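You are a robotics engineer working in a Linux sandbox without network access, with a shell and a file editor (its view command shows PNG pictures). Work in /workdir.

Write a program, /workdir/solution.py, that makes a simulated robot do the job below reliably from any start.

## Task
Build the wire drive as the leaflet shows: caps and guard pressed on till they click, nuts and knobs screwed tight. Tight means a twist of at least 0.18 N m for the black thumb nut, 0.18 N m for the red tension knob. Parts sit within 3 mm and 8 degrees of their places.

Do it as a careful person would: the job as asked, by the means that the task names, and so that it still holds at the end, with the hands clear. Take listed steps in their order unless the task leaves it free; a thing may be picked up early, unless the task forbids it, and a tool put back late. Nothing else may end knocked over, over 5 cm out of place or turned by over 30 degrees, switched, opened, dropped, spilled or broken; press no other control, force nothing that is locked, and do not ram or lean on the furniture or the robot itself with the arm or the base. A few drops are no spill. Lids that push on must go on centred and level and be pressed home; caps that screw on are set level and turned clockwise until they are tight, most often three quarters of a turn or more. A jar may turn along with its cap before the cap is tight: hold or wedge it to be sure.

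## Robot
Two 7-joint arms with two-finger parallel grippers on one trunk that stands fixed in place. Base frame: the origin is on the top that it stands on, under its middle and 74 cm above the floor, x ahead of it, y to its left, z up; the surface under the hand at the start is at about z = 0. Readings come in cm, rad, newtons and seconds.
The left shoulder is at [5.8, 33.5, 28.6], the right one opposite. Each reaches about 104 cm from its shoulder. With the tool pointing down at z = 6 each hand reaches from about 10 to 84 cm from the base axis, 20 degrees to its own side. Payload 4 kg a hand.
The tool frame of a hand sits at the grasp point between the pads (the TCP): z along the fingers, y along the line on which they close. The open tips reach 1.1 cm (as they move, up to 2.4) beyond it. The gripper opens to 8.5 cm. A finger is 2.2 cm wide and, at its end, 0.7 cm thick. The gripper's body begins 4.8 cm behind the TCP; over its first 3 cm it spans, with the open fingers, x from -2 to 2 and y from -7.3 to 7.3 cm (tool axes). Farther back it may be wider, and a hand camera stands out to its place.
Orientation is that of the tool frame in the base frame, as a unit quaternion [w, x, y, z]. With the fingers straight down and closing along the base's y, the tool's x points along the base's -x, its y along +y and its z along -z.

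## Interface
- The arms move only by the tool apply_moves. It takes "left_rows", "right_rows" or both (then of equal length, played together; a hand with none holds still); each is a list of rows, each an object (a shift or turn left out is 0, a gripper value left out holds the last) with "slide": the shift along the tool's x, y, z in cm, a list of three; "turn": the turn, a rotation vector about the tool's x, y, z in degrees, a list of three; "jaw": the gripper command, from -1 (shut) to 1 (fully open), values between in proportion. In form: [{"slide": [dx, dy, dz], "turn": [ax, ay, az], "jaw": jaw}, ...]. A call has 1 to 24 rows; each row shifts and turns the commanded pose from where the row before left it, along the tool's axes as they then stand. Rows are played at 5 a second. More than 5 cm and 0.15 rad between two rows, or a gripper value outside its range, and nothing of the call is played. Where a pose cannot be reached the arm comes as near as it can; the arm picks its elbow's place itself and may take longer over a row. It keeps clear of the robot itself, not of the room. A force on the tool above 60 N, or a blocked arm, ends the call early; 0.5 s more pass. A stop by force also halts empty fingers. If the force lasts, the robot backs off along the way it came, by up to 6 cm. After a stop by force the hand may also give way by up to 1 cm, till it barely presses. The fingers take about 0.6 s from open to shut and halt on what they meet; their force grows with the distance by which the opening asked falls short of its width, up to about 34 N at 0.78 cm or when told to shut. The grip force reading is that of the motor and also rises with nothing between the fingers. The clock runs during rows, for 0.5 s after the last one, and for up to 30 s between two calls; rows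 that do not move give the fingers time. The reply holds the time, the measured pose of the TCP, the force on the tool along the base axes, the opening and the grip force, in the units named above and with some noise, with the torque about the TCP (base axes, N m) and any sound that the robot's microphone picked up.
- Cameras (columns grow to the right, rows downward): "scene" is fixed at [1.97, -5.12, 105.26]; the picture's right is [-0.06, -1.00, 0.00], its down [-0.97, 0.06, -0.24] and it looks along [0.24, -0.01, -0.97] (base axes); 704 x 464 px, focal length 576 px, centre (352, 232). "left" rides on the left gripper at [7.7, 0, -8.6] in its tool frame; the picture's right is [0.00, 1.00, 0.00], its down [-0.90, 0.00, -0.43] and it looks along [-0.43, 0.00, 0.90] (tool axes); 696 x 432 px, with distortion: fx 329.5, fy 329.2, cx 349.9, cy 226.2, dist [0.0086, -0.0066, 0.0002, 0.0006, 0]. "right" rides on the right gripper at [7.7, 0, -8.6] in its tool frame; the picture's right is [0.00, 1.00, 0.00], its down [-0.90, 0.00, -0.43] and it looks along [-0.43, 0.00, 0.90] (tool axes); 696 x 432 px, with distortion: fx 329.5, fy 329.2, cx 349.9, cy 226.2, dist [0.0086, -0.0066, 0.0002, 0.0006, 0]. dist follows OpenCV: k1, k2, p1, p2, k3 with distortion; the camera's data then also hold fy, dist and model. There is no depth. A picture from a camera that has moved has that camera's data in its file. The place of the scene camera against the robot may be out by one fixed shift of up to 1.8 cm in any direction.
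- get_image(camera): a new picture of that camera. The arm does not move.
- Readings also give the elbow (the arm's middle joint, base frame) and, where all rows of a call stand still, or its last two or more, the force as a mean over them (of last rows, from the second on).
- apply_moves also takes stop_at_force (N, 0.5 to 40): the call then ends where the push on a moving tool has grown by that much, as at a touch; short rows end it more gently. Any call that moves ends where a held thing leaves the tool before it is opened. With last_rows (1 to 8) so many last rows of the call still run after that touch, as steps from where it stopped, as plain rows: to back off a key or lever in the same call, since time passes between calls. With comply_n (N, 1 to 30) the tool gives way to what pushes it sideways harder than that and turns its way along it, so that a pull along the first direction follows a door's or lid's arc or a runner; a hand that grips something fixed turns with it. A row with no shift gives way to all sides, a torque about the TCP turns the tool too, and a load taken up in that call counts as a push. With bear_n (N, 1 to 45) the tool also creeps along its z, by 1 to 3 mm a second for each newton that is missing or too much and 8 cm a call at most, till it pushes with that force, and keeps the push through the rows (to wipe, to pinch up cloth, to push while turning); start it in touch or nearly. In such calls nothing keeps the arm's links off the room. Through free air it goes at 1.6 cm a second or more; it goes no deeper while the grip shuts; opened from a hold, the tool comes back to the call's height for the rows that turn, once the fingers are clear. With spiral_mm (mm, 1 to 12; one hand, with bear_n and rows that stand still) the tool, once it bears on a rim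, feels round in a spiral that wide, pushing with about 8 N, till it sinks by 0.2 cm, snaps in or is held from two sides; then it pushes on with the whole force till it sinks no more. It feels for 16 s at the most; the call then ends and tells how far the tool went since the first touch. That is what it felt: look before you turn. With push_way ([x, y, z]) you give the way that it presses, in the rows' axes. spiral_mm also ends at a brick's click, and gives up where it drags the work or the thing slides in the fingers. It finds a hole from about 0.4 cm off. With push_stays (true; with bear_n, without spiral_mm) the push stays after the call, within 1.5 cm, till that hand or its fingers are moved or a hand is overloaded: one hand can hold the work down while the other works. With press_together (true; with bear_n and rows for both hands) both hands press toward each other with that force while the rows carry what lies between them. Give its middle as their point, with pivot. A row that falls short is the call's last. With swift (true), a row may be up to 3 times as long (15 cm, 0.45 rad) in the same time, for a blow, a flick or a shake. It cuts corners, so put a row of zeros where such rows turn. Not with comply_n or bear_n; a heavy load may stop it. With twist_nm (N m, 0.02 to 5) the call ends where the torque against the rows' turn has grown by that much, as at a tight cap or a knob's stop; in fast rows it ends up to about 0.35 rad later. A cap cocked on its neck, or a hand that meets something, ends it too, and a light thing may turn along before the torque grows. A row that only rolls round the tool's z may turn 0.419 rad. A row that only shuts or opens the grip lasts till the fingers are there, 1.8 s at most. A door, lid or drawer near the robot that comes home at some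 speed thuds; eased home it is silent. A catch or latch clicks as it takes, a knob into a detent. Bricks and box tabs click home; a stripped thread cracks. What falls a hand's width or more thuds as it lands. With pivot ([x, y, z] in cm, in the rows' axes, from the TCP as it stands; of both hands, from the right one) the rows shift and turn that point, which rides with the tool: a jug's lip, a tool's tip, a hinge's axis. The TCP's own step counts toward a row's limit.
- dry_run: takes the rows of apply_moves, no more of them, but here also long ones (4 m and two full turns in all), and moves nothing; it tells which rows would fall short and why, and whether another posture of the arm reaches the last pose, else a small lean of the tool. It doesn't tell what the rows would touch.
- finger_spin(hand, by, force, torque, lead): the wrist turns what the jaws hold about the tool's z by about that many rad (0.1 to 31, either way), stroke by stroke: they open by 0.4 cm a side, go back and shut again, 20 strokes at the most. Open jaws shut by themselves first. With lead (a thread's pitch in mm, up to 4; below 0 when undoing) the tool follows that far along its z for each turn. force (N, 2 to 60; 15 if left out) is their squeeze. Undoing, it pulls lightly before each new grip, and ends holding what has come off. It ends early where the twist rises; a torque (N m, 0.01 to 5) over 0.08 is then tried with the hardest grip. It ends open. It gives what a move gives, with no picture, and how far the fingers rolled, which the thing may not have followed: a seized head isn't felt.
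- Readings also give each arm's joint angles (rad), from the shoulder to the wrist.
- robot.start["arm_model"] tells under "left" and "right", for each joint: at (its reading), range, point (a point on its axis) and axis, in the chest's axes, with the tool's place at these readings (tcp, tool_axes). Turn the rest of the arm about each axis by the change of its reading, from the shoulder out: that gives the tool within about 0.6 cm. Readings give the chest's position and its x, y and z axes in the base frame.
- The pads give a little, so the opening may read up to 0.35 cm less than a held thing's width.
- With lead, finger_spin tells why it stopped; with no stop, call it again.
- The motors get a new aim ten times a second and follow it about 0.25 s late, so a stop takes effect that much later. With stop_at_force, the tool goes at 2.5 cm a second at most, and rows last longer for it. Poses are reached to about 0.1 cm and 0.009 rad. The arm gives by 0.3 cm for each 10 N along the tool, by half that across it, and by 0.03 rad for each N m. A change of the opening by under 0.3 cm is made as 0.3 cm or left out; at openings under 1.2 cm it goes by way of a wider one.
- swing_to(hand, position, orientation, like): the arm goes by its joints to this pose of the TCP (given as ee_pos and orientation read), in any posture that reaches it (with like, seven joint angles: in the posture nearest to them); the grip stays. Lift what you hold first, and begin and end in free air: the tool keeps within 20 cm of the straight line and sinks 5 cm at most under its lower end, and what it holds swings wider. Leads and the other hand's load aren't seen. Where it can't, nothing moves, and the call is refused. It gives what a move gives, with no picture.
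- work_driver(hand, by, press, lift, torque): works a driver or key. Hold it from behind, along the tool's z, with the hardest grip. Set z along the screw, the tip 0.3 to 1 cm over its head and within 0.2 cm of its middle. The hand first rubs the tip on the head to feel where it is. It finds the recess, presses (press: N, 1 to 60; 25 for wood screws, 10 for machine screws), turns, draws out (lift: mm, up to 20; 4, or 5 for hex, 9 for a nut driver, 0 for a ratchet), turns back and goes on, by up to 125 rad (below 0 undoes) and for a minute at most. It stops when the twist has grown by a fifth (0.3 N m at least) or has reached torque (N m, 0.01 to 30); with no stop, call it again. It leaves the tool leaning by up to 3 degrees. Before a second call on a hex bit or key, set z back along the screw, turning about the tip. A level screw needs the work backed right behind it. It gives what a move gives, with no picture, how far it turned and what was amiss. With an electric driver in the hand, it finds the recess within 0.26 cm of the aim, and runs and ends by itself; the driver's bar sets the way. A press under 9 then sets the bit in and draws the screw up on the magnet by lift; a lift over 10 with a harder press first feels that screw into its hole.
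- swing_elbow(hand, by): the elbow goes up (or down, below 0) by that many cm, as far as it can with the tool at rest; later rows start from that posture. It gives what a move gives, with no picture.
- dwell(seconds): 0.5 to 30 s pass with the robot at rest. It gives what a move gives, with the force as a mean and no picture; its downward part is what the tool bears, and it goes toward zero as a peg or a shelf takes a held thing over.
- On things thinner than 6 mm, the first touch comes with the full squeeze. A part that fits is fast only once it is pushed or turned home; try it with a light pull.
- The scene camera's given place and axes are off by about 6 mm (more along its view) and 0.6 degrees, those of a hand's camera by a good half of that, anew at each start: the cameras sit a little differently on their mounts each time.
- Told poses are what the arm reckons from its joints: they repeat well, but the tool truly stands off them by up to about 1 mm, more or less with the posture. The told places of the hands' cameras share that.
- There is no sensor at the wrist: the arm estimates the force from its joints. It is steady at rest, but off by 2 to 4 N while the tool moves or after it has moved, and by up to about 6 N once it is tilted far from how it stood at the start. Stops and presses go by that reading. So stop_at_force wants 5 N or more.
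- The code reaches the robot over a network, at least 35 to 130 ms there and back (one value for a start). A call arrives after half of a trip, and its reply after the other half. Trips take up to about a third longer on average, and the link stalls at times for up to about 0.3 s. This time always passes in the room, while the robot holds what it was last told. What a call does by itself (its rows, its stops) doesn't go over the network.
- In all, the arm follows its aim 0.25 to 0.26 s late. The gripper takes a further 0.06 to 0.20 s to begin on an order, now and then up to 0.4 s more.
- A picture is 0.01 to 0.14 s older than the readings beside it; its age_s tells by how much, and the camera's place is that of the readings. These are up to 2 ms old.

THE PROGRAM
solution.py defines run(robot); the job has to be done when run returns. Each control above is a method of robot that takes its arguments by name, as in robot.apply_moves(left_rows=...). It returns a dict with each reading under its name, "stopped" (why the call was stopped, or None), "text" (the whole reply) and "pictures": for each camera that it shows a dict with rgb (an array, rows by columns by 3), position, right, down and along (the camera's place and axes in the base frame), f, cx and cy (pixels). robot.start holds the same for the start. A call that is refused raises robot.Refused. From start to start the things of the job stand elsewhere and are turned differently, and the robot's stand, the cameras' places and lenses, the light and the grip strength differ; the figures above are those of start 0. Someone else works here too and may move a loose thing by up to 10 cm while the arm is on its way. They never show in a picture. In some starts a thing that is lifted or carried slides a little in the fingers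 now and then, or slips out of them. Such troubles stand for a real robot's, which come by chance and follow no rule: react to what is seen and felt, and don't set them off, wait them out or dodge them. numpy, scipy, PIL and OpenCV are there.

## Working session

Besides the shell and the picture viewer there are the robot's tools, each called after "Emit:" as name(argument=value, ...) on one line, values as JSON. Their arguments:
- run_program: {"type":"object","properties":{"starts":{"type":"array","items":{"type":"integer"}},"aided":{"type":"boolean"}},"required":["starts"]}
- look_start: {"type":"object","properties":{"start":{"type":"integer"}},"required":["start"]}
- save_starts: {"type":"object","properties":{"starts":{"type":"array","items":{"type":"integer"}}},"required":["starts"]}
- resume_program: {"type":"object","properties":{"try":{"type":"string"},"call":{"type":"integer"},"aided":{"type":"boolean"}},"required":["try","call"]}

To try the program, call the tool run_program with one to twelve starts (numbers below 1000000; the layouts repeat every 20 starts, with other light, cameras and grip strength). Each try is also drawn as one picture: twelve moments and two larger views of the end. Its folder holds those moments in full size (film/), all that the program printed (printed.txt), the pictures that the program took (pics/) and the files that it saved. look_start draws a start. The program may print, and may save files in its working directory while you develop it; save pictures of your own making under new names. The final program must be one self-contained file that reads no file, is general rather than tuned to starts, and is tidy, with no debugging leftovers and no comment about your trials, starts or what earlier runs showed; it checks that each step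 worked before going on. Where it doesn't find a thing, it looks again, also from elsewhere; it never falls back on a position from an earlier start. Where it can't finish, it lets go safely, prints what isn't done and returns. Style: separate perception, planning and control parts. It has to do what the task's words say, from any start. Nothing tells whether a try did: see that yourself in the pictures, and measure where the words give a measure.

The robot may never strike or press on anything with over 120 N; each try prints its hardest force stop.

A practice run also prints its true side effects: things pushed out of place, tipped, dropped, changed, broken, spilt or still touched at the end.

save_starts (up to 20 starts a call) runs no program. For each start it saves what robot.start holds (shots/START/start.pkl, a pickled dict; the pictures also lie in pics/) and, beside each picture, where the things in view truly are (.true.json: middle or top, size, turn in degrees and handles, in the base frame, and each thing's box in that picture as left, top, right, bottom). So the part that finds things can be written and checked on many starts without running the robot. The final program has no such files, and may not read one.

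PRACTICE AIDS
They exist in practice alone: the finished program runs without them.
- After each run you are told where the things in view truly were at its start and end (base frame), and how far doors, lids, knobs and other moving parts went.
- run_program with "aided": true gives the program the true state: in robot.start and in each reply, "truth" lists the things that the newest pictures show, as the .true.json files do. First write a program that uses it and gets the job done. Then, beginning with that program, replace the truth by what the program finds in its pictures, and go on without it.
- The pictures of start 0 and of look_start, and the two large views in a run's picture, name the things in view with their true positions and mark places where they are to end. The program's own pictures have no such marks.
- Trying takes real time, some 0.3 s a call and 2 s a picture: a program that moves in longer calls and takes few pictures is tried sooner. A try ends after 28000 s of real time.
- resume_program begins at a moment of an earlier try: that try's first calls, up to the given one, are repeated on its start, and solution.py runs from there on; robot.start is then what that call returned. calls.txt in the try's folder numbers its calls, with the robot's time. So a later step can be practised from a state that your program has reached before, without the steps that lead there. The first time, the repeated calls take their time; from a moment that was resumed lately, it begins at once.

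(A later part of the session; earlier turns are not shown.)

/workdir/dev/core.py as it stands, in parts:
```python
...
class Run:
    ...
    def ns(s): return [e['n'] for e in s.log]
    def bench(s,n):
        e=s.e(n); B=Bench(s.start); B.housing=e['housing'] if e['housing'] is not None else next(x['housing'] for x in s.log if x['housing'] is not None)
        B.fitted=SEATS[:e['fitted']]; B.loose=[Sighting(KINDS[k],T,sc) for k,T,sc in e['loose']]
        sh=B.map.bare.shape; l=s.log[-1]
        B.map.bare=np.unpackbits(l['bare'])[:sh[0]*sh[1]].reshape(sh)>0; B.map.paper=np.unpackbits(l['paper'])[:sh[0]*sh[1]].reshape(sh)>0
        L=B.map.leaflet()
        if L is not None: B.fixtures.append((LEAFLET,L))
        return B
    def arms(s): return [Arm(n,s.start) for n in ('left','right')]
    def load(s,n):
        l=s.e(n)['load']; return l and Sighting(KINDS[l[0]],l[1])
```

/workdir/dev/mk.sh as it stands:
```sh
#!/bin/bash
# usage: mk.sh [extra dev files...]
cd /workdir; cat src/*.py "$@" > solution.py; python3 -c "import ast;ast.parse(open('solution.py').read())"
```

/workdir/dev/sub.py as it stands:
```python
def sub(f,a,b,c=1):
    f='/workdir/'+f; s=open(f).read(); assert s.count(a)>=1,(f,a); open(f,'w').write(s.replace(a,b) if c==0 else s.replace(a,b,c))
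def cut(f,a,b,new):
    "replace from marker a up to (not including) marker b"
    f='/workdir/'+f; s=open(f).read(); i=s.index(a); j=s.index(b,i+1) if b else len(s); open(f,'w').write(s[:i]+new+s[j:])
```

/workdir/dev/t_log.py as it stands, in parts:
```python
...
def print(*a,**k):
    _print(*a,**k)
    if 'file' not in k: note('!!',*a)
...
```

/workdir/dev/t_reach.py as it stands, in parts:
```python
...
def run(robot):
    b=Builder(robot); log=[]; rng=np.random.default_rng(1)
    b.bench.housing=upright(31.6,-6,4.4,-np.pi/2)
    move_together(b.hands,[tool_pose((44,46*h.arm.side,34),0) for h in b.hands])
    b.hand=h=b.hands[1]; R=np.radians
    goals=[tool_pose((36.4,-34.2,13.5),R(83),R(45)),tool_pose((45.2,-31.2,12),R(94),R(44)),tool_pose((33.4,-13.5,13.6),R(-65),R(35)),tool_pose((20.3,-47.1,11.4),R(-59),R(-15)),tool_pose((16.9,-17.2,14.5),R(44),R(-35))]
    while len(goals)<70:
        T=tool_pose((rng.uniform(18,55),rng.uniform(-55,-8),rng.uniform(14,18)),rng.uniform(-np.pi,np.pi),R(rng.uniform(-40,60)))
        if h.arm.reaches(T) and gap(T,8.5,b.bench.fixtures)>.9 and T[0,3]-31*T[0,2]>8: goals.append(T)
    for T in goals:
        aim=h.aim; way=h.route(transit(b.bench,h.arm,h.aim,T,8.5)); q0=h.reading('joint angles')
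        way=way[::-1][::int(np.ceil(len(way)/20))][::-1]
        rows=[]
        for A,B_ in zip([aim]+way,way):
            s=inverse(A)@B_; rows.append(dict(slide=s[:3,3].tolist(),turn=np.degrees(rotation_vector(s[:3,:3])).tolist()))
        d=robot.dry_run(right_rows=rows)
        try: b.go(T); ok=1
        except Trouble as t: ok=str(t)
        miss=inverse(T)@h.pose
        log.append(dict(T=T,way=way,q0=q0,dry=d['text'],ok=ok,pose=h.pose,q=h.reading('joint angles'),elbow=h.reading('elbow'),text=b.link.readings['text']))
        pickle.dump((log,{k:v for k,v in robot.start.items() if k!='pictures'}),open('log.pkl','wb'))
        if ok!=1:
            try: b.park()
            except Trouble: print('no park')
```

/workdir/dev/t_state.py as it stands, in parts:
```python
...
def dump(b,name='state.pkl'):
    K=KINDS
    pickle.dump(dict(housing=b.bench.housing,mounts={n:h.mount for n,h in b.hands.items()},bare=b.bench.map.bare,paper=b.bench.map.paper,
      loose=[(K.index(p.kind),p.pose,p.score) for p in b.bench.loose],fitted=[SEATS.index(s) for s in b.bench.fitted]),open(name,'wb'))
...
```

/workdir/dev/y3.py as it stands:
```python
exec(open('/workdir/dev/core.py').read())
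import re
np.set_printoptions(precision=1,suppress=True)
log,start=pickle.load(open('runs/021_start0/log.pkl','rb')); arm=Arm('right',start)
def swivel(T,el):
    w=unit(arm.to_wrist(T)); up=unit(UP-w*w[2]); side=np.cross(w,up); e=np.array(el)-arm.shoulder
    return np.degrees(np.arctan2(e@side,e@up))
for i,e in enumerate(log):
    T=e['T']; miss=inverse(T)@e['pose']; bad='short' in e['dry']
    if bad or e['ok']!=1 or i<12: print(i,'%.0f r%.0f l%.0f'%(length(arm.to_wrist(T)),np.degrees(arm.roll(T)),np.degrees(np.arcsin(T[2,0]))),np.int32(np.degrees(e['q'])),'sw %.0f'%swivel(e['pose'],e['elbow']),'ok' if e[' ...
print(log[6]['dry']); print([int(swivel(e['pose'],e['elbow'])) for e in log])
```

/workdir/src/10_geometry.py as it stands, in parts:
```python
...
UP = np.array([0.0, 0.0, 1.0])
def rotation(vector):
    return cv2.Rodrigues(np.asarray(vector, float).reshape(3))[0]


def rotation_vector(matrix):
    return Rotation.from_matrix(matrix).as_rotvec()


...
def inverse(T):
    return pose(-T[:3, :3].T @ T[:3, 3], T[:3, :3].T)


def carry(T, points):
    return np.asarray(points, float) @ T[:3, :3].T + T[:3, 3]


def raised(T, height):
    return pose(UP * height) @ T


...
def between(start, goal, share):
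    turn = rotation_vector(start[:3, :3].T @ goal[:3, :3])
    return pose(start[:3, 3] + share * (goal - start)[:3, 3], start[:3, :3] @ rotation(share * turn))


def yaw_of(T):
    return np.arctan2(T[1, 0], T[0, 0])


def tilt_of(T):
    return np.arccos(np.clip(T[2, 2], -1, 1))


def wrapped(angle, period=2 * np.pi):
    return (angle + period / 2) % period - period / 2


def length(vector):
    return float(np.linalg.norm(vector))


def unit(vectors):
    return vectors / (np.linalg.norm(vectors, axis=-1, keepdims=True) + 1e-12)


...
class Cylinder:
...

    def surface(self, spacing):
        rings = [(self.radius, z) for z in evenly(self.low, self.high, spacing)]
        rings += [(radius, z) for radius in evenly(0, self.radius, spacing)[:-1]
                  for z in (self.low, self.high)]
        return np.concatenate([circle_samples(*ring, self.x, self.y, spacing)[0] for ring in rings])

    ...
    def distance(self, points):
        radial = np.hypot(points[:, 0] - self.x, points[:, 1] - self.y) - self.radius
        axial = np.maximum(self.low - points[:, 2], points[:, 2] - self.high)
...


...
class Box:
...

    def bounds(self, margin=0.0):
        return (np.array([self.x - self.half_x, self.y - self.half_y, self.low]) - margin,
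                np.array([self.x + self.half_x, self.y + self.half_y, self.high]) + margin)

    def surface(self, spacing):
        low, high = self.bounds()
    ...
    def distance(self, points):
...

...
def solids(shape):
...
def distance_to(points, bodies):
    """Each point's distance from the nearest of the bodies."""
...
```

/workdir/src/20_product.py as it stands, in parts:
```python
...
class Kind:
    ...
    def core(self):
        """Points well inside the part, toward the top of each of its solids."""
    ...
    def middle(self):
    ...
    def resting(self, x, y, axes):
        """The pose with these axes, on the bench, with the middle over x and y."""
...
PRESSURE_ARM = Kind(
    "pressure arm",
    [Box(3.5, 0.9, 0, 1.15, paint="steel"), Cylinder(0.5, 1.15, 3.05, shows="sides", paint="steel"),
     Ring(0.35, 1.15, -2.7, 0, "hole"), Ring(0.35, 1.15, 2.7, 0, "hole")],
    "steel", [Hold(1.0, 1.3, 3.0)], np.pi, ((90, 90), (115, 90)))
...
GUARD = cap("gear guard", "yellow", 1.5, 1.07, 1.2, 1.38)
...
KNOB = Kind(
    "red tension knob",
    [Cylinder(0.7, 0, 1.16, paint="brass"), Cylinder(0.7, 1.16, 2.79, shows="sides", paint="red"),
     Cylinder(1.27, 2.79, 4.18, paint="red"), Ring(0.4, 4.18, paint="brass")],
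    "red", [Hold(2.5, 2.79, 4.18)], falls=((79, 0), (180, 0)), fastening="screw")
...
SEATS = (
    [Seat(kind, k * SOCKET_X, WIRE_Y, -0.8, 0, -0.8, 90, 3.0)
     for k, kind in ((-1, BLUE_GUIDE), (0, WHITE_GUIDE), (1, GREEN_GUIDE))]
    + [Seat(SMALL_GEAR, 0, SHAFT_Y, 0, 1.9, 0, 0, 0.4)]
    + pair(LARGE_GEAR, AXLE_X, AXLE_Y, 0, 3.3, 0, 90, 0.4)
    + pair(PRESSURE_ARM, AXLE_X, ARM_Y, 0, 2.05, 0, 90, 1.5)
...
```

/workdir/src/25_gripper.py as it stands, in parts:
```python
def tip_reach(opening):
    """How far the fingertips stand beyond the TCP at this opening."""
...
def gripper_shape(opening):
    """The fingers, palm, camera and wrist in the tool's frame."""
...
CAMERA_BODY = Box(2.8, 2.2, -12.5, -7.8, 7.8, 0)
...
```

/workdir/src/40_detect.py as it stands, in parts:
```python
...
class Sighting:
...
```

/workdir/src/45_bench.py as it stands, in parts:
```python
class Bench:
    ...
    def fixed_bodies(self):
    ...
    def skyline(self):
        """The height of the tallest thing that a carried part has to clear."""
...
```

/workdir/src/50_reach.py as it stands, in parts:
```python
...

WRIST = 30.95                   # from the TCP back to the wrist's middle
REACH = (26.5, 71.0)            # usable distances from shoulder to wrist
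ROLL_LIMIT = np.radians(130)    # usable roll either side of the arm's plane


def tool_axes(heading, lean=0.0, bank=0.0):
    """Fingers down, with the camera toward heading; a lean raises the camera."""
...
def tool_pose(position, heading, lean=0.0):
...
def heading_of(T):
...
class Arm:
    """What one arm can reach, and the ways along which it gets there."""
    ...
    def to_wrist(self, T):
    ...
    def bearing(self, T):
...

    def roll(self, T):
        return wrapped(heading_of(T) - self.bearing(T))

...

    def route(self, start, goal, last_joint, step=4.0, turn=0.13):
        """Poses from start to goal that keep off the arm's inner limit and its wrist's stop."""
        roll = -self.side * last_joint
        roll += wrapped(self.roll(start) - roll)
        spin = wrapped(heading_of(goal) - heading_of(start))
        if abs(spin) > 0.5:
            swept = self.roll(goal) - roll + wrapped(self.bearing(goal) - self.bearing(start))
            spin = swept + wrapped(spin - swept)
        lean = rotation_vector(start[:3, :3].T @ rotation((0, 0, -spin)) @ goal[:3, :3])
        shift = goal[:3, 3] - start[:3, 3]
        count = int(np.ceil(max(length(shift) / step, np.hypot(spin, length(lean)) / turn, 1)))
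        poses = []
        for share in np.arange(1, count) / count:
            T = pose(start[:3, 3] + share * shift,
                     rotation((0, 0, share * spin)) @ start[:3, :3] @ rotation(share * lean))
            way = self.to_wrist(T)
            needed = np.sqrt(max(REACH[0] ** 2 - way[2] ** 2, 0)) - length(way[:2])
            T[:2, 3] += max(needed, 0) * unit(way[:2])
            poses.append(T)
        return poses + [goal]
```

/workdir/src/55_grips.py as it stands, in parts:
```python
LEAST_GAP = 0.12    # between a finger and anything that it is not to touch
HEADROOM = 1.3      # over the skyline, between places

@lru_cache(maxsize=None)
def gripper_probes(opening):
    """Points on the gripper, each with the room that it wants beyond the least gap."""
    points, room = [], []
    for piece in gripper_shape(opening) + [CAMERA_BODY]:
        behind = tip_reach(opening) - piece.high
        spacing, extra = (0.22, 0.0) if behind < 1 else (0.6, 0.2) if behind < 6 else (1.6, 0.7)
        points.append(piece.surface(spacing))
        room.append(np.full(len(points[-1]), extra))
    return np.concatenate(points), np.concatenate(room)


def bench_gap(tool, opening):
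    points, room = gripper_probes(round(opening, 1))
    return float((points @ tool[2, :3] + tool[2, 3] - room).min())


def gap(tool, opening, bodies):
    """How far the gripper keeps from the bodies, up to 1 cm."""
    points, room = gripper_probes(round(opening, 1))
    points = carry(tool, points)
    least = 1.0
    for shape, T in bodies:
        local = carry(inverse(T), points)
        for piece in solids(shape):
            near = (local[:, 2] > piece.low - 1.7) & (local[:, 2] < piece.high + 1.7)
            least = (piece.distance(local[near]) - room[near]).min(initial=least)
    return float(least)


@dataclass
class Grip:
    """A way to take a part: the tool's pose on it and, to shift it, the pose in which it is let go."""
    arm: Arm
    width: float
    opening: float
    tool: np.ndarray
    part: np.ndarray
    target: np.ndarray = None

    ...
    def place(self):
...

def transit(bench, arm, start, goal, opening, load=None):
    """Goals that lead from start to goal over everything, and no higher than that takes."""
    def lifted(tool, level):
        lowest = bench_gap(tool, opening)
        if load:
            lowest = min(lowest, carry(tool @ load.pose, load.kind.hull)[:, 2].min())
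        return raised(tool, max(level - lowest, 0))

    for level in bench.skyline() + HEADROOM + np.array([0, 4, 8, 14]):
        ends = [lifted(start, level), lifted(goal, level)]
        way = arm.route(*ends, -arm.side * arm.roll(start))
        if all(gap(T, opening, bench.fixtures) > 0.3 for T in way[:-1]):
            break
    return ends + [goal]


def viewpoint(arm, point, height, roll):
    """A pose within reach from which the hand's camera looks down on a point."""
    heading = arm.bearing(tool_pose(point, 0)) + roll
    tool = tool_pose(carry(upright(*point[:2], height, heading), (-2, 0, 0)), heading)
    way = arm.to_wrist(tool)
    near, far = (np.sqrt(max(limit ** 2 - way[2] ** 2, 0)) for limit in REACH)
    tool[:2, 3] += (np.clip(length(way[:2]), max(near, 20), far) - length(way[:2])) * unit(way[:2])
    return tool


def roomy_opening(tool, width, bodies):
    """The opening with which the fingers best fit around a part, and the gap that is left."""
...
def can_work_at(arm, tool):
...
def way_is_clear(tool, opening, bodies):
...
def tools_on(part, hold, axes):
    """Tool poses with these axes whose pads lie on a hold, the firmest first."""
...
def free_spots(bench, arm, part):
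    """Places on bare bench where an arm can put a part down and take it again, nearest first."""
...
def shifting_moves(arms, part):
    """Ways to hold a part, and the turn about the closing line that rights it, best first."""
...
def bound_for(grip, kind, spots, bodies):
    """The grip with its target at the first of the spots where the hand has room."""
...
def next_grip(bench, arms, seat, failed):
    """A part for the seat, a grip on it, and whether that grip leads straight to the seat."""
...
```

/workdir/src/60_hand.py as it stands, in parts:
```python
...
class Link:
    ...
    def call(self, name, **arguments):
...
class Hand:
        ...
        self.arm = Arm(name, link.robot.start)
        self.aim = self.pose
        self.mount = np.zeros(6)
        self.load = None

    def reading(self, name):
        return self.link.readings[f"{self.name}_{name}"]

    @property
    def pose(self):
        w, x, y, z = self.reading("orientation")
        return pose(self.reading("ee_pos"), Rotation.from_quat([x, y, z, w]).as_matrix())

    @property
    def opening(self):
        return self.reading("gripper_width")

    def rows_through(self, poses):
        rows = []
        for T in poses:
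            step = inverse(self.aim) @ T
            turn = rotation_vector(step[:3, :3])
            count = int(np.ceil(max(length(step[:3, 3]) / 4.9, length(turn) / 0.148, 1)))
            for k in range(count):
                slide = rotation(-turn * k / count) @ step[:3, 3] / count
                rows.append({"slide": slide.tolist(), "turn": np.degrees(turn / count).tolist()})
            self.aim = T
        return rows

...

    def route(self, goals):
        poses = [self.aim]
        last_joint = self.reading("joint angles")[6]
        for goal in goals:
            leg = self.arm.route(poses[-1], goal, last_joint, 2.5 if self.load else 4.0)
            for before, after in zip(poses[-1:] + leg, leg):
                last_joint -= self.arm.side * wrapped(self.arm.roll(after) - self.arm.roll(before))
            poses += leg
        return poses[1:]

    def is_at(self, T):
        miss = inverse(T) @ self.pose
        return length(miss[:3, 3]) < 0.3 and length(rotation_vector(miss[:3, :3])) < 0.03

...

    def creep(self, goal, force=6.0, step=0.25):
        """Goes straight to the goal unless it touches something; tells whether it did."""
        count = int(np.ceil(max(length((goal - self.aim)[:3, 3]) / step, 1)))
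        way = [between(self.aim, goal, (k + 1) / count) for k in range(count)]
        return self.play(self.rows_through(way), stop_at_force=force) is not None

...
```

```bash
cd /workdir; python3 - <<'E'
exec(open('/workdir/dev/sub.py').read())
f='src/50_reach.py'
sub(f,'''WRIST = 30.95                   # from the TCP back to the wrist's middle
REACH = (26.5, 71.0)            # usable distances from shoulder to wrist
ROLL_LIMIT = np.radians(130)    # usable roll either side of the arm's plane
''','''UPPER_ARM, FOREARM = 42.1, 31.4
WRIST = 30.95                   # from the TCP back to the wrist's middle
SWIVEL = np.radians(20)         # how far the elbow usually leans outward
REACH = (26.5, 71.0)            # usable distances from shoulder to wrist
TWIST_LIMIT = np.radians(95)    # usable ranges of the three wrist joints
BEND = np.radians([20, 110])
ROLL_LIMIT = np.radians(150)
''')
cut(f,'    def roll(self, T):','    def route(','''    def wrist_angles(self, T):
        """The twist, bend and roll of the wrist, with the elbow in its usual place."""
        span, way = length(self.to_wrist(T)), unit(self.to_wrist(T))
        elbow_axis = rotation(-self.side * SWIVEL * way) @ unit(np.array([-way[1], way[0], 0]))
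        dip = (span ** 2 + FOREARM ** 2 - UPPER_ARM ** 2) / (2 * span * FOREARM)
        forearm = rotation(np.arccos(np.clip(dip, -1, 1)) * elbow_axis) @ way
        hinge = np.cross(forearm, T[:3, 2])
        return (np.arctan2(elbow_axis @ T[:3, 2], elbow_axis @ hinge),
                np.arctan2(length(hinge), forearm @ T[:3, 2]),
                np.arctan2(hinge @ T[:3, 0], -hinge @ T[:3, 1]))

    def roll(self, T):
        return self.wrist_angles(T)[2]

    def is_stretched(self, T):
        """Whether the hand is so nearly in line with the forearm that the wrist might flip."""
        twist, bend, _ = self.wrist_angles(T)
        return bend < BEND[0] or abs(twist) > TWIST_LIMIT

    def reaches(self, T):
        if not REACH[0] <= length(self.to_wrist(T)) <= REACH[1] or self.is_stretched(T):
            return False
        _, bend, roll = self.wrist_angles(T)
        return bend <= BEND[1] and abs(roll) <= ROLL_LIMIT

''')
E
cat dev/sub.py; cat >> dev/y3.py <<'E'
E
python3 - <<'E'
exec(open('/workdir/dev/core.py').read())
log,start=pickle.load(open('runs/021_start0/log.pkl','rb')); arm=Arm('right',start)
for e in log[:3]: print(np.degrees(arm.wrist_angles(e['pose'])),np.degrees(e['q'][4:]))
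for r in ('020_start16','020_start11'):
  s=pickle.load(open('runs/%s/start.pkl'%r,'rb'))
  for n in ('left','right'):
    w,x,y,z=s[n+'_orientation']; T=pose(s[n+'_ee_pos'],Rotation.from_quat([x,y,z,w]).as_matrix())
    print(n,np.degrees(Arm(n,s).wrist_angles(T)),np.degrees(s[n+'_joint angles'][4:]))
E
```

```text
def sub(f,a,b,c=1):
    f='/workdir/'+f; s=open(f).read(); assert s.count(a)>=1,(f,a); open(f,'w').write(s.replace(a,b) if c==0 else s.replace(a,b,c))
def cut(f,a,b,new):
    "replace from marker a up to (not including) marker b"
    f='/workdir/'+f; s=open(f).read(); i=s.index(a); j=s.index(b,i+1) if b else len(s); open(f,'w').write(s[:i]+new+s[j:])
[ 27.373  49.934 137.566] [-27.903  50.42  138.828]
[ 23.853  56.166 130.775] [-21.772  55.691 129.202]
[ -45.124   74.098 -162.657] [-121.524  -94.423    0.974]
left [  15.674   77.758 -159.343] [ 14.496  77.177 161.402]
right [-16.075  78.388 121.523] [  2.578  76.203 134.989]
left [  16.712   71.479 -173.886] [  -8.193   69.672 -159.11 ]
right [-16.928  74.241 120.406] [  2.177  71.906 134.874]
```

```bash
cd /workdir; python3 - <<'E'
exec(open('/workdir/dev/sub.py').read())
f='src/50_reach.py'
cut(f,'    def route(','@@@END' if 0 else None,'''    def eased(self, T):
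        """The pose, moved outward and made more upright as far as the arm needs."""
        for share in np.linspace(0, 1, 11):
            result = between(T, tool_pose(T[:3, 3], heading_of(T)), share)
            way = self.to_wrist(result)
            needed = np.sqrt(max(REACH[0] ** 2 - way[2] ** 2, 0)) - length(way[:2])
            result[:2, 3] += max(needed, 0) * unit(way[:2])
            if not self.is_stretched(result):
                break
        return result

    def route(self, start, goal, roll, step):
        """Poses from start, where the wrist has this roll, to goal that keep off the arm's limits."""
        roll += wrapped(self.roll(start) - roll)
        spin = wrapped(heading_of(goal) - heading_of(start))
        swept = self.roll(goal) - roll + wrapped(self.bearing(goal) - self.bearing(start))
        if abs(spin) > 0.5 or length((goal - start)[:3, 3]) > 15:
            spin = swept + wrapped(spin - swept)
        lean = rotation_vector(start[:3, :3].T @ rotation((0, 0, -spin)) @ goal[:3, :3])
        shift = goal[:3, 3] - start[:3, 3]
        count = int(np.ceil(max(length(shift) / step, np.hypot(spin, length(lean)) / 0.13, 1)))
        return [self.eased(pose(start[:3, 3] + share * shift, rotation((0, 0, share * spin))
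                                @ start[:3, :3] @ rotation(share * lean)))
                for share in np.arange(1, count) / count] + [goal]
''')
f='src/55_grips.py'
cut(f,'def transit(','def viewpoint(','''def transit(bench, arm, start, goal, opening, load=None):
    """Poses that lead from start to goal over everything, and no higher than that takes."""
    def lifted(tool, level):
        lowest = bench_gap(tool, opening)
        if load:
            lowest = min(lowest, carry(tool @ load.pose, load.kind.hull)[:, 2].min())
        return raised(tool, max(level - lowest, 0))

    for level in bench.skyline() + HEADROOM + np.array([0, 4, 8, 14]):
        first, last = lifted(start, level), lifted(goal, level)
        way = [lifted(T, level) for T in arm.route(first, last, arm.roll(start), stride(load) - 0.2)]
        if all(gap(T, opening, bench.fixtures) > 0.3 for T in way[:-1]):
            break
    return [first] + way + [goal]


def stride(load):
    """The length of a row, which is shorter with a part in the fingers."""
    return 2.7 if load else 4.2


''')
f='src/60_hand.py'
cut(f,'    def route(self, goals):','    def is_at','''    def route(self, goals):
        poses = [self.aim]
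        roll = -self.arm.side * self.reading("joint angles")[6]
        for goal in goals:
            leg = self.arm.route(poses[-1], goal, roll, stride(self.load))
            for before, after in zip(poses[-1:] + leg, leg):
                roll += wrapped(self.arm.roll(after) - self.arm.roll(before))
            poses += leg
        return poses[1:]

''')
sub(f,'''    def creep(''','''    @property
    def is_flipped(self):
        """Whether the wrist has bent over backward, where it reaches much less."""
        return self.reading("joint angles")[5] < 0

    def swing(self, goal, joints):
        """Goes to the goal by the joints, into the posture nearest to these angles."""
        x, y, z, w = Rotation.from_matrix(goal[:3, :3]).as_quat()
        self.link.call("swing_to", hand=self.name, position=goal[:3, 3].tolist(),
                       orientation=[w, x, y, z], like=joints)
        self.aim = self.pose

    def creep(''')
sub('src/35_fit.py','stride','pitch',0)
E
sed -i 's/^    while len(goals)<70:/    home=h.reading("joint angles"); goals=[T for T in goals if h.arm.reaches(T)]\n    while len(goals)<90:/; s/^        if ok!=1:/        if ok!=1 or h.is_flipped:\n            h.swing(tool_pose((44,-46,34),0),home); print(b.link.readings["text"][:0],np.round(np.degrees(h.reading("joint angles"))))\n        if 0:/' dev/t_reach.py; dev/mk.sh dev/t_reach.py; sed -i 's/021_start0/022_start0/; s/or i<12/or e["q"][5]<.2/' dev/y3.py; cat >> dev/y3.py <<'E'
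D=np.array([np.degrees(arm.wrist_angles(e['pose']))-np.degrees(e['q'][4:])*[-1,1,1] for e in log]); print(D.min(0),D.max(0),np.degrees([e['q'] for e in log]).min(0),np.degrees([e['q'] for e in log]).max(0))
E
```

```text
(no output)
```

Emit:
run_program(starts=[0])

```text
start 0: the program ran to its end; ended at 443 s after 209 calls; force stops 0; side effects: none; picture: runs/022_start0/film.png
truly, at the start (base frame, cm): small gear middle [44.3, 19.1, 0.6], turned -116.0 degrees; blue wire guide middle [50.3, 11.9, 2.0], turned -156.0 degrees; white wire guide middle [57.4, 14.9, 2.0], turned -29.0 degrees; green wire guide middle [26.0, 30.8, 2.0], turned 59.0 degrees; large gear middle [47.4, 28.6, 0.6], turned 13.0 degrees; grooved feed roll middle [18.4, 13.3, 0.6], turned 170.0 degrees; pressure arm middle [34.8, -32.9, 1.6], turned 140.0 degrees; pressure roll middle [18.0, -28.2, 0.6], turned 27.0 degrees; large gear middle [21.3, 4.9, 0.6], turned -155.0 degrees; grooved feed roll middle [37.2, 25.9, 0.6], turned -100.0 degrees; pressure arm middle [50.2, -40.2, 1.6], turned -129.0 degrees; pressure roll middle [32.5, -23.3, 0.6], turned -129.0 degrees; gear guard middle [22.9, -37.3, 0.7], turned 101.0 degrees; black thumb nut middle [28.0, 22.0, 1.5], turned -6.0 degrees; axle cap middle [25.4, -50.1, 0.6], turned -65.0 degrees; red tension knob middle [43.6, -32.0, 1.1], turned -82.0 degrees
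truly, at the end (base frame, cm): small gear middle [44.3, 19.1, 0.6], turned -116.0 degrees; blue wire guide middle [50.3, 11.9, 2.0], turned -156.0 degrees; white wire guide middle [57.4, 14.9, 2.0], turned -29.0 degrees; green wire guide middle [26.0, 30.8, 2.0], turned 59.0 degrees; large gear middle [47.4, 28.6, 0.6], turned 13.0 degrees; grooved feed roll middle [18.4, 13.3, 0.6], turned 170.0 degrees; pressure arm middle [34.8, -32.9, 1.6], turned 140.0 degrees; pressure roll middle [18.0, -28.2, 0.6], turned 27.0 degrees; large gear middle [21.3, 4.9, 0.6], turned -155.0 degrees; grooved feed roll middle [37.2, 25.9, 0.6], turned -100.0 degrees; pressure arm middle [50.2, -40.2, 1.6], turned -129.0 degrees; pressure roll middle [32.5, -23.3, 0.6], turned -129.0 degrees; gear guard middle [22.9, -37.3, 0.7], turned 101.0 degrees; black thumb nut middle [28.0, 22.0, 1.5], turned -6.0 degrees; axle cap middle [25.4, -50.1, 0.6], turned -65.0 degrees; red tension knob middle [43.6, -32.0, 1.1], turned -82.0 degrees
```

```bash
cd /workdir; python3 dev/y3.py; cat runs/022_start0/printed.txt
```

```text
every row is in reach
[20, 23, -10, 4, 13, -1, 6, -12, 3, 3, 2, -8, 4, 1, 19, 16, 3, -2, 5, -5, -25, -8, 0, -19, -11, 11, -3, -9, 0, 2, -10, -25, -16, -8, -12, -29, -58, 15, -31, -6, 1, -11, -22, -4, 12, -14, -23, -8, -38, -13, 2, -21, 2, -4, -31, -1, 12, 3, -5, 7, 5, 11, 27, 28, 57, -11, -13, 33, 4, -2, 2, 2, 40, 10, 38, 8, 27, 12, 21, 64, 46, -5, 5, 81, -23, 72, 35, 16, 44, 32]
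[-95.  -23.4 -95.9] [48.7 35.6 43.7] [-100.7  -12.5  -86.    70.8  -55.1   15.7 -135.2] [ 99.6  80.2  93.2 140.6  94.5  94.8 165. ]
```

```bash
cd /workdir; python3 - <<'E'
exec(open('/workdir/dev/sub.py').read())
f='src/50_reach.py'
sub(f,'''SWIVEL = np.radians(20)         # how far the elbow usually leans outward
''','')
sub(f,'rotation(-self.side * SWIVEL * way) @ unit(','unit(')
sub(f,'with the elbow in its usual place','with the elbow up')
sub(f,'ROLL_LIMIT = np.radians(150)','ROLL_LIMIT = np.radians(145)')
E
cat dev/x4.py | head -30; sed -n '183,194p;583,597p' runs/020_start26/trace.txt | cut -c1-150
```

```text
exec(open('/workdir/dev/core.py').read())
R=Run('019_start6'); n=R.ns()[-1]; n=[n for n in R.ns() if any(KINDS[k] is GUARD for k,_,_ in R.e(n)['loose'])][-1]; B=R.bench(n); A=R.arms()
print(R.start['arm_model']['right']['range'])
p=[p for p in B.loose if p.kind is GUARD][0]; bodies=B.bodies(without=p); c=Counter()
for arm,hold,axes,ll in shifting_moves(A,p):
    lean=round(np.degrees(np.arctan2(axes[2,0],-axes[2,2]))); T=pose(p.middle+2*UP,axes)
    if not can_work_at(arm,T): continue
    rest=tool_axes(0,ll)@axes.T@p.pose[:3,:3]
    out=[]
    for tool in tools_on(p,hold,axes):
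        g=Grip(arm,hold.width,hold.width,tool,p.pose,p.kind.resting(0,0,rest))
        out.append((round(bench_gap(tool,hold.width),2),round(gap(tool,hold.width+.5,[p.body]),2),round(gap(tool,4,bodies),2)))
    print(lean,round(np.degrees(heading_of(T))),round(length(arm.to_wrist(T)),1),len(out),sorted(out)[-1:])
== 7 pressure arm cpu 17
  grip None
 #114 217s apply r 24  [ 24.71 -36.77  16.06] h-76 w1.44 F [0.6, -1.2, 0.6] 
 #115 219s apply r 8  [ 21.85 -45.42  16.88] h-126 w1.44 F [0.5, 0.4, 0.7] 
 #116 picture right
 #117 222s apply r 13  [ 19.91 -47.49  25.87] h-47 w1.44 F [0.6, -0.1, -0.4] 
 #118 picture right
 #119 226s apply r 13  [ 17.68 -49.36  16.99] h34 w1.44 F [0.8, 0.1, -0.5] 
 #120 picture right
  revise gone: [] new: ['pressure arm [ 15.49 -42.4    1.52] 0.72'] missing []
!! pressure arm: there is no way to take the part
- recover
 #353 1199s apply r 2  [29.79 -4.72 16.01] h-61 w3.60 F [-0.4, -0.4, 0.2] 
 #354 picture right
  housing [0.14 0.28 0.05] -0.41
  onseat [ 0.   -0.    0.17] tilt 0.7 0.74 TRUE-d [  0.72 -22.73  -6.87] tilt 79
== 18 red tension knob cpu 33
  grip None
 #355 1202s apply r 8  [ 29.64 -25.32  16.97] h-67 w3.60 F [-0.5, 0.0, -0.2] 
 #356 picture right
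 #357 1205s apply r 13  [ 28.56 -27.66  26.01] h14 w3.60 F [-0.6, -1.2, -0.6] 
 #358 picture right
 #359 1208s apply r 13  [ 30.63 -29.15  16.99] h93 w3.60 F [-1.9, -1.0, 1.4] 
 #360 picture right
  revise gone: [] new: ['red tension knob*79 [ 30.49 -27.24   1.1 ] 0.61'] missing []
!! red tension knob: there is no way to take the part
- recover
```

```bash
cd /workdir; cat > dev/why.py <<'E'
def why(B,A,p):
    bodies=B.bodies(without=p); c=Counter(); spots={arm:free_spots(B,arm,p) for arm in A}
    for arm,hold,axes,ll in shifting_moves(A,p):
        key=arm.name[0]+('R' if abs(ll-np.arctan2(axes[2,0],-axes[2,2]))>.01 and 0 else '')
        if not can_work_at(arm,pose(p.middle+2*UP,axes)): c[key+' reach']+=1; continue
        rest=tool_axes(0,ll)@axes.T@p.pose[:3,:3]; r='no tool'
        for tool in tools_on(p,hold,axes):
            g=Grip(arm,hold.width,hold.width,tool,p.pose,p.kind.resting(0,0,rest))
            if min(bench_gap(T,hold.width) for T in (tool,g.place))<LEAST_GAP: r='bench' if r=='no tool' else r; continue
            if gap(tool,hold.width+.5,[p.body])<.1: r='self'; continue
            g.opening,room=roomy_opening(tool,hold.width,bodies)
            r='room' if room<.5 else 'reach2' if not can_work_at(arm,tool) else 'way' if not way_is_clear(tool,g.opening,bodies) else 'ok' if bound_for(g,p.kind,spots[arm],bodies) else 'spot'
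            break
        c[key+' '+r]+=1
    return dict(c)
E
cat > dev/y4.py <<'E'
exec(open('/workdir/dev/core.py').read()); exec(open('/workdir/dev/why.py').read())
R=Run('020_start26'); A=R.arms()
for n,k in ((356,KNOB),(116,PRESSURE_ARM),(208+1,GUARD)):
    B=R.bench(n); p=[p for p in B.loose if p.kind is k][0]; print(p.middle,p.pose[:3,2],why(B,A,p),sorted(round(length(q.middle-p.middle),1) for q in B.loose)[:3])
E
python3 dev/y4.py
```

```text
[ 30.479 -27.161   1.096] [0.655 0.731 0.191] {'r reach': 40, 'r room': 15} [0.0]
[ 15.49  -42.953   1.082] [-0.564 -0.709 -0.423] {'r reach': 41, 'r bench': 1} [0.0, 9.0, 9.7]
[  5.718 -22.798   0.69 ] [0. 0. 1.] {'r reach': 480, 'r ok': 7, 'r room': 6, 'r bench': 11} [0.0, 16.7, 25.1]
```

```bash
cd /workdir; cat >> dev/y4.py <<'E'
B=R.bench(356); print([T[:3,3] for _,T in B.fixtures], B.housing[:3,3]); print(B.map.paper.sum(),(B.map.paper&~B.map.bare).sum())
im=np.dstack([B.map.paper*255,B.map.bare*160,B.map.paper*255]).astype(np.uint8)
cv2.imwrite('view/a.png',cv2.resize(im.transpose(1,0,2)[::-1,::-1],None,fx=4,fy=4,interpolation=0))
for r in sorted(glob.glob('runs/019*')+glob.glob('runs/020*')):
    R=Run(r[5:]); B=R.bench(R.ns()[-1]); print(r[9:],B.fixtures[-1][1][:2,3],round(np.degrees(yaw_of(B.fixtures[-1][1]))),end='; ')
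E
python3 dev/y4.py | tail -3
```

```text
[array([ 6.01, 32.98,  0.  ]), array([  6.01, -33.02,   0.  ]), array([ 0.01, -0.02,  0.  ]), array([ 50. , -11. ,   0.5])] [ 26.701 -10.826   4.525]
901 665
start0 [ 56. -10.] -2; start10 [ 55. -13.] 2; start2 [55.  6.] -2; start3 [ 55. -18.] 2; start4 [55. -9.] -2; start5 [ 54. -14.] 2; start6 [ 50. -12.] 2; start7 [54. -6.] -2; start8 [52.  7.] -2; start9 [ 51. -11.] -2; start11 [52. -4.] -2; start12 [56. 15.] -2; start13 [ 52. -15.] -2; start14 [54.  4.] 2; start15 [54. -2.] -2; start16 [50. -1.] -2; start17 [ 52. -15.] -2; start18 [54. -9.] 2; start19 [55.  5.] 2; start25 [ 54. -14.] 2; start26 [ 50. -11.] -2; start28 [52.  7.] -2; 
```

View /workdir/view/a.png

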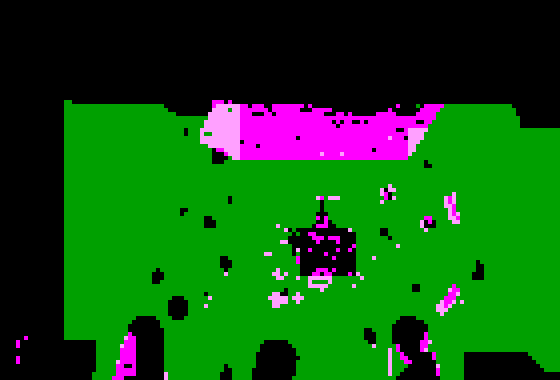

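```bash
cd /workdir; cat > dev/y5.py <<'E'
# planner stress test: y5.py N seed
exec(open('/workdir/dev/core.py').read()); exec(open('/workdir/dev/why.py').read())
import time,copy
rng=np.random.default_rng(int(sys.argv[2])); runs=[Run(r[5:]) for r in sorted(glob.glob('runs/019*')+glob.glob('runs/020_start1*'))]
def solve_chain(B,A,seat,p):
    for k in range(5):
        keep=B.loose; B.loose=[q for q in keep if q.kind is not p.kind or q is p]
        B.bodies=lambda without=None:B.fixed_bodies()+[q.body for q in keep if q is not without]
        o=next_grip(B,A,seat,[]); B.loose=keep; del B.bodies
        if not o: return -1,p
        if o[2]: return k,p
        B.loose.remove(p); p=Sighting(p.kind,o[1].target); B.loose.append(p)
    return -2,p
res=[]; fails=[]; t0=time.time()
for i in range(int(sys.argv[1])):
    R=runs[rng.integers(len(runs))]; A=R.arms(); n=[n for n in R.ns() if R.e(n)['housing'] is not None and not R.e(n)['load']]; n=n[rng.integers(len(n))]
    B=R.bench(n)
    if len(B.fitted)>=len(SEATS): continue
    seat=SEATS[len(B.fitted)]; ps=[q for q in B.loose if q.kind is seat.kind]
    if not ps: continue
    old=ps[0]; B.loose.remove(old); k=seat.kind
    for _ in range(100):
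        rests=[(0,0)]+list(k.falls); tilt,side=rests[rng.integers(len(rests))] if rng.random()<.5 else rests[1 if k is KNOB else 0]
        ax=rotation((0,0,rng.uniform(0,6.3)))@rotation((0,np.radians(tilt),0))@rotation((0,0,np.radians(side)))
        c=old.middle[:2] if rng.random()<.6 else old.middle[:2]+rng.random()*(B.housing[:2,3]-old.middle[:2])
        a=rng.uniform(0,6.3); c=c+rng.uniform(0,10)*np.array([np.cos(a),np.sin(a)])
        p=Sighting(k,k.resting(*c,ax))
        if distance_to(carry(p.pose,k.hull),B.bodies()).min()>.3 and c[0]>0: break
    B.loose.append(p); r,q=solve_chain(B,A,seat,p); res.append(r)
    if r<0:
        d=[distance_to(carry(q.pose,k.hull),b).min() for b in (B.fixtures[:3],B.fixtures[3:],B.fixed_bodies()[len(B.fixtures):],[x.body for x in B.loose if x is not q])]
        fails.append((R.d,n,KINDS.index(k),p.pose))
        print(r,k.name[-10:],tilt,side,np.round(q.middle[:2]),'*' if q is not p else '','col/leaf/hous/part',np.round(np.minimum(d,9),1),why(B,A,q) if len(sys.argv)>3 else '')
print(Counter(res),'%.2fs each'%((time.time()-t0)/len(res))); pickle.dump(fails,open('dev/fails.pkl','wb'))
E
python3 - <<'E'
exec(open('/workdir/dev/core.py').read())
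log,start=pickle.load(open('runs/022_start0/log.pkl','rb')); arm=Arm('right',start)
print(sorted((round(length(arm.to_wrist(e['pose'])),2),round(np.degrees(e['q'][3]),1)) for e in log)[:5])
E
timeout 550 python3 dev/y5.py 300 0 w | cut -c1-190
```

```text
[(27.5, np.float64(140.6)), (27.68, np.float64(138.7)), (27.79, np.float64(139.5)), (27.83, np.float64(138.4)), (28.21, np.float64(139.0))]
```

```bash
cd /workdir; export OMP_NUM_THREADS=1 OPENBLAS_NUM_THREADS=1; timeout 400 python3 -u -m cProfile -o /tmp/prof dev/y5.py 40 0 w | cut -c1-190; python3 -c "
import pstats; pstats.Stats('/tmp/prof').sort_stats('cumtime').print_stats(22)" | tail -24 | cut -c1-130
```

```text
-2 nsion knob 180 0 [ 42. -36.] * col/leaf/hous/part [9. 9. 9. 9.] {'r spot': 69, 'r reach': 426, 'r bench': 17, 'r reach2': 16, 'r ok': 192}
-2 axle cap 90 0 [45.  6.] * col/leaf/hous/part [9. 9. 5. 9.] {'l bench': 6, 'l reach': 9, 'r reach': 43, 'l ok': 24, 'r ok': 7, 'r reach2': 1, 'l room': 12}
-2 essure arm 115 90 [ 45. -45.] * col/leaf/hous/part [9.  9.  9.  5.6] {'r ok': 12, 'r self': 17, 'r reach': 12, 'r bench': 1}
-1 essure arm 90 90 [22. -8.]  col/leaf/hous/part [9.  9.  0.9 4.1] {'r reach': 43, 'l reach': 39, 'l room': 12, 'r room': 5, 'r self': 3}
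-2 nsion knob 79 0 [ 42. -18.] * col/leaf/hous/part [9. 8. 9. 9.] {'r reach': 18, 'r room': 10, 'r spot': 2, 'r ok': 25}
-2 essure arm 90 90 [ 48. -39.] * col/leaf/hous/part [9.  9.  9.  5.5] {'r spot': 5, 'r reach': 14, 'r ok': 29, 'r self': 3}
-2 nsion knob 79 0 [ 39. -24.] * col/leaf/hous/part [9.  9.  6.7 9. ] {'r reach': 20, 'r room': 14, 'r ok': 21}
-2  thumb nut 180 0 [42. 30.] * col/leaf/hous/part [9. 9. 9. 9.] {'l room': 12, 'l reach': 432, 'l spot': 65, 'l bench': 17, 'l reach2': 10, 'l ok': 184}
-2  thumb nut 180 0 [48. 18.] * col/leaf/hous/part [9.  7.6 9.  9. ] {'l reach2': 5, 'l reach': 384, 'l spot': 53, 'l room': 47, 'l bench': 12, 'l ok': 219}
Counter({0: 10, -2: 8, 1: 7, 2: 3, -1: 1}) 4.15s each
    400/1    0.008    0.000  121.123  121.123 {built-in method builtins.exec}
        1    0.011    0.011  121.123  121.123 dev/y5.py:1(<module>)
    20263   23.401    0.001   95.956    0.005 /workdir/src/55_grips.py:23(gap)
    74963    0.050    0.000   79.035    0.001 {built-in method builtins.all}
     2646    0.043    0.000   66.607    0.025 /workdir/src/55_grips.py:109(way_is_clear)
    15876    0.033    0.000   66.436    0.004 /workdir/src/55_grips.py:112(<genexpr>)
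        9    0.099    0.011   61.931    6.881 <string>:1(why)
       29    0.002    0.000   56.868    1.961 dev/y5.py:5(solve_chain)
      175    0.000    0.000   56.860    0.325 {built-in method builtins.next}
       74    0.001    0.000   56.860    0.768 /workdir/src/55_grips.py:249(next_grip)
      147    0.001    0.000   56.859    0.387 /workdir/src/55_grips.py:255(<genexpr>)
      107    0.001    0.000   52.726    0.493 /workdir/src/55_grips.py:254(<genexpr>)
      107    0.043    0.000   52.725    0.493 /workdir/src/55_grips.py:237(shifting_grips)
     1424    0.069    0.000   39.111    0.027 /workdir/src/55_grips.py:213(grip_with)
   351619    6.291    0.000   37.140    0.000 /workdir/src/10_geometry.py:216(distance)
     1860    0.446    0.000   37.025    0.020 /workdir/src/55_grips.py:225(bound_for)
  2470264   29.081    0.000   29.081    0.000 {method 'reduce' of 'numpy.ufunc' objects}
     2525    0.011    0.000   23.007    0.009 /workdir/src/55_grips.py:96(roomy_opening)
   703247    0.292    0.000   22.971    0.000 {method 'max' of 'numpy.ndarray' objects}
   613856   17.387    0.000   17.455    0.000 /workdir/src/10_geometry.py:171(distance)
    72279    0.151    0.000   14.071    0.000 /workdir/src/55_grips.py:105(can_work_at)
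```

```bash
cd /workdir; export OMP_NUM_THREADS=1 OPENBLAS_NUM_THREADS=1; cat > dev/y6.py <<'E'
exec(open('/workdir/dev/core.py').read()); exec(open('/workdir/dev/why.py').read())
for d,n,k,T in [pickle.load(open('dev/fails.pkl','rb'))[int(i)] for i in sys.argv[1:]]:
    R=Run(os.path.basename(d)); B=R.bench(n); A=R.arms(); seat=SEATS[len(B.fitted)]
    B.loose=[q for q in B.loose if q.kind is not seat.kind]; p=Sighting(KINDS[k],T); B.loose.append(p)
    for _ in range(4):
        o=next_grip(B,A,seat,[])
        print(p.kind.name,np.round(p.middle,1),'tilt %.0f'%np.degrees(tilt_of(p.pose)),o and (o[2],'lean %.0f'%np.degrees(np.arcsin(o[1].tool[2,0]))))
        if not o or o[2]: break
        B.loose.remove(p); p=Sighting(p.kind,o[1].target); B.loose.append(p)
E
python3 dev/y6.py 0 1 2 4
```

```text
red tension knob [ 28.1 -29.9   2.1] tilt 180 (False, 'lean -15')
red tension knob [ 39.  -36.    2.1] tilt 180 (False, 'lean 5')
red tension knob [ 42.  -36.    2.1] tilt 180 (False, 'lean 5')
red tension knob [ 42.  -36.    2.1] tilt 180 (False, 'lean 5')
axle cap [17.7 -7.5  0.8] tilt 90 (False, 'lean 5')
axle cap [45.   6.   0.8] tilt 90 (False, 'lean 5')
axle cap [45.   6.   0.8] tilt 90 (False, 'lean 5')
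axle cap [45.   6.   0.8] tilt 90 (False, 'lean 5')
pressure arm [ 44.4 -41.3   1.1] tilt 115 (False, 'lean 5')
pressure arm [ 45.  -45.    1.1] tilt 115 (False, 'lean 5')
pressure arm [ 45.  -45.    1.1] tilt 115 (False, 'lean 5')
pressure arm [ 45.  -45.    1.1] tilt 115 (False, 'lean 5')
red tension knob [ 41.8 -13.4   1.1] tilt 79 (False, 'lean 5')
red tension knob [ 42.  -18.    1.1] tilt 79 (False, 'lean 5')
red tension knob [ 42.  -18.    1.1] tilt 79 (False, 'lean 5')
red tension knob [ 42.  -18.    1.1] tilt 79 (False, 'lean 5')
```

```bash
cd /workdir; export OMP_NUM_THREADS=1 OPENBLAS_NUM_THREADS=1; python3 - <<'E'
exec(open('/workdir/dev/sub.py').read())
f='src/10_geometry.py'
sub(f,'''    def surface(self, spacing):
        rings =''','''    def bounds(self, margin=0.0):
        return Box(self.radius, self.radius, self.low, self.high, self.x, self.y).bounds(margin)

    def surface(self, spacing):
        rings =''')
f='src/55_grips.py'
cut(f,'@lru_cache(maxsize=None)\ndef gripper_probes','@dataclass\nclass Grip','''@lru_cache(maxsize=None)
def gripper_probes(opening):
    """Points on the gripper, the room that each wants beyond the least gap, and their patches.

    A patch is a point on the gripper that stands for those within about 3 cm of it.
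    """
    points, room = [], []
    for piece in gripper_shape(opening) + [CAMERA_BODY]:
        behind = tip_reach(opening) - piece.high
        spacing, extra = (0.22, 0.0) if behind < 1 else (0.6, 0.2) if behind < 6 else (1.6, 0.7)
        points.append(piece.surface(spacing))
        room.append(np.full(len(points[-1]), extra))
    points = np.concatenate(points)
    patches, patch_of = np.unique(3 * np.round(points / 3), axis=0, return_inverse=True)
    return points, np.concatenate(room), patches, patch_of.ravel()


def bench_gap(tool, opening):
    points, room, _, _ = gripper_probes(round(opening, 1))
    return float((points @ tool[2, :3] + tool[2, 3] - room).min())


def gap(tool, opening, bodies):
    """How far the gripper keeps from the bodies, up to 1 cm."""
    points, room, patches, patch_of = gripper_probes(round(opening, 1))
    least = 1.0
    for shape, T in bodies:
        step = inverse(T) @ tool
        rough = carry(step, patches)
        low, high = rough.min(0), rough.max(0)
        for piece in solids(shape):
            first, last = piece.bounds(4.3)
            if (first < high).all() and (last > low).all():
                near = (piece.distance(rough) < 4.3)[patch_of]
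                least = (piece.distance(carry(step, points[near])) - room[near]).min(initial=least)
    return float(least)


''')
E
cat > dev/y7.py <<'E'
exec(open('/workdir/dev/core.py').read())
import time
print([len(x) for x in gripper_probes(4.0)])
d,n,k,T=pickle.load(open('dev/fails.pkl','rb'))[0]
R=Run(os.path.basename(d)); B=R.bench(n); A=R.arms(); B.loose=[q for q in B.loose if q.kind is not KNOB]
p=Sighting(KNOB,KNOB.resting(42,-36,rotation((np.pi,0,0)))); bodies=B.bodies(); print(len(bodies))
t=time.time()
for i in range(100): gap(tool_pose((42,-36,3),i*.1),4,bodies)
print((time.time()-t)*10,'ms')
arm=A[1]; print(free_spots(B,arm,p))
for lean in (-45,-35,45,55,65):
  print(lean,[(r,int(can_work_at(arm,T)),np.int32(np.degrees(arm.wrist_angles(T))).tolist(),round(length(arm.to_wrist(T))),round(gap(T,4.5,bodies),1)) for r in (90,-90,60,120) for T in [tool_pose((42,-36,2.5),np.radians(r),np.radians(lean))]])
E
python3 dev/y7.py
```

```text
[3749, 3749, 180, 3749]
23
0.8303403854370117 ms
[array([ 42., -36.,   0.]), array([ 42., -39.,   0.]), array([ 39., -36.,   0.]), array([ 45., -36.,   0.]), array([ 45., -33.,   0.]), array([ 39., -39.,   0.]), array([ 45., -39.,   0.]), array([ 42., -42.,   0.])]
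-45 [(90, 1, [-51, 52, 15], 41, 1.0), (-90, 1, [43, 57, -18], 44, 1.0), (60, 1, [-30, 67, 19], 50, 1.0), (120, 1, [-92, 44, -6], 30, 1.0)]
-35 [(90, 1, [-50, 43, 22], 39, 1.0), (-90, 1, [42, 47, -23], 42, 1.0), (60, 1, [-28, 57, 22], 47, 1.0), (120, 1, [-93, 34, 2], 30, 1.0)]
45 [(90, 0, [43, 57, 161], 44, 1.0), (-90, 0, [-51, 52, -164], 41, 1.0), (60, 0, [76, 45, 177], 34, 1.0), (120, 0, [25, 72, 161], 52, 1.0)]
55 [(90, 0, [44, 67, 164], 47, 1.0), (-90, 0, [-51, 62, -168], 43, 1.0), (60, 0, [74, 54, -177], 35, 1.0), (120, 0, [26, 83, 163], 55, 1.0)]
65 [(90, 0, [44, 76, 167], 49, 1.0), (-90, 0, [-51, 71, -170], 46, 1.0), (60, 0, [71, 63, -174], 37, 1.0), (120, 0, [28, 93, 163], 58, 1.0)]
```

```bash
cd /workdir; export OMP_NUM_THREADS=1 OPENBLAS_NUM_THREADS=1; python3 - <<'E'
exec(open('/workdir/dev/sub.py').read())
f='src/50_reach.py'
sub(f,'REACH = (26.5, 71.0)','REACH = (25.3, 71.0)')
sub(f,'TWIST_LIMIT = np.radians(95)','TWIST_LIMIT = np.radians(80)')
sub(f,'ROLL_LIMIT = np.radians(145)','ROLL_LIMIT = np.radians(168)')
cut(f,'    def is_stretched','    def eased','''    def wrist_copes(self, T):
        twist, bend, roll = self.wrist_angles(T)
        return abs(twist) <= TWIST_LIMIT and BEND[0] <= bend <= BEND[1] and abs(roll) <= ROLL_LIMIT

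    def reaches(self, T):
        return REACH[0] <= length(self.to_wrist(T)) <= REACH[1] and self.wrist_copes(T)

''')
sub(f,'if not self.is_stretched(result):','if self.wrist_copes(result):')
E
python3 - <<'E'
s=open('/workdir/dev/t_reach.py').read()
s=s.replace("if h.arm.reaches(T) and gap","if h.arm.reaches(T) and (abs(h.arm.roll(T))>2.6 or length(h.arm.to_wrist(T))<26.3 or rng.random()<.1) and gap").replace("rng.uniform(18,55)","rng.uniform(14,55)").replace("d=robot.dry_run(right_rows=rows)","d={'text':''}").replace('<90','<130')
open('/workdir/dev/t_reach.py','w').write(s)
E
dev/mk.sh dev/t_reach.py; sed -i 's/022_start0/023_start0/' dev/y3.py
```

```text
(no output)
```

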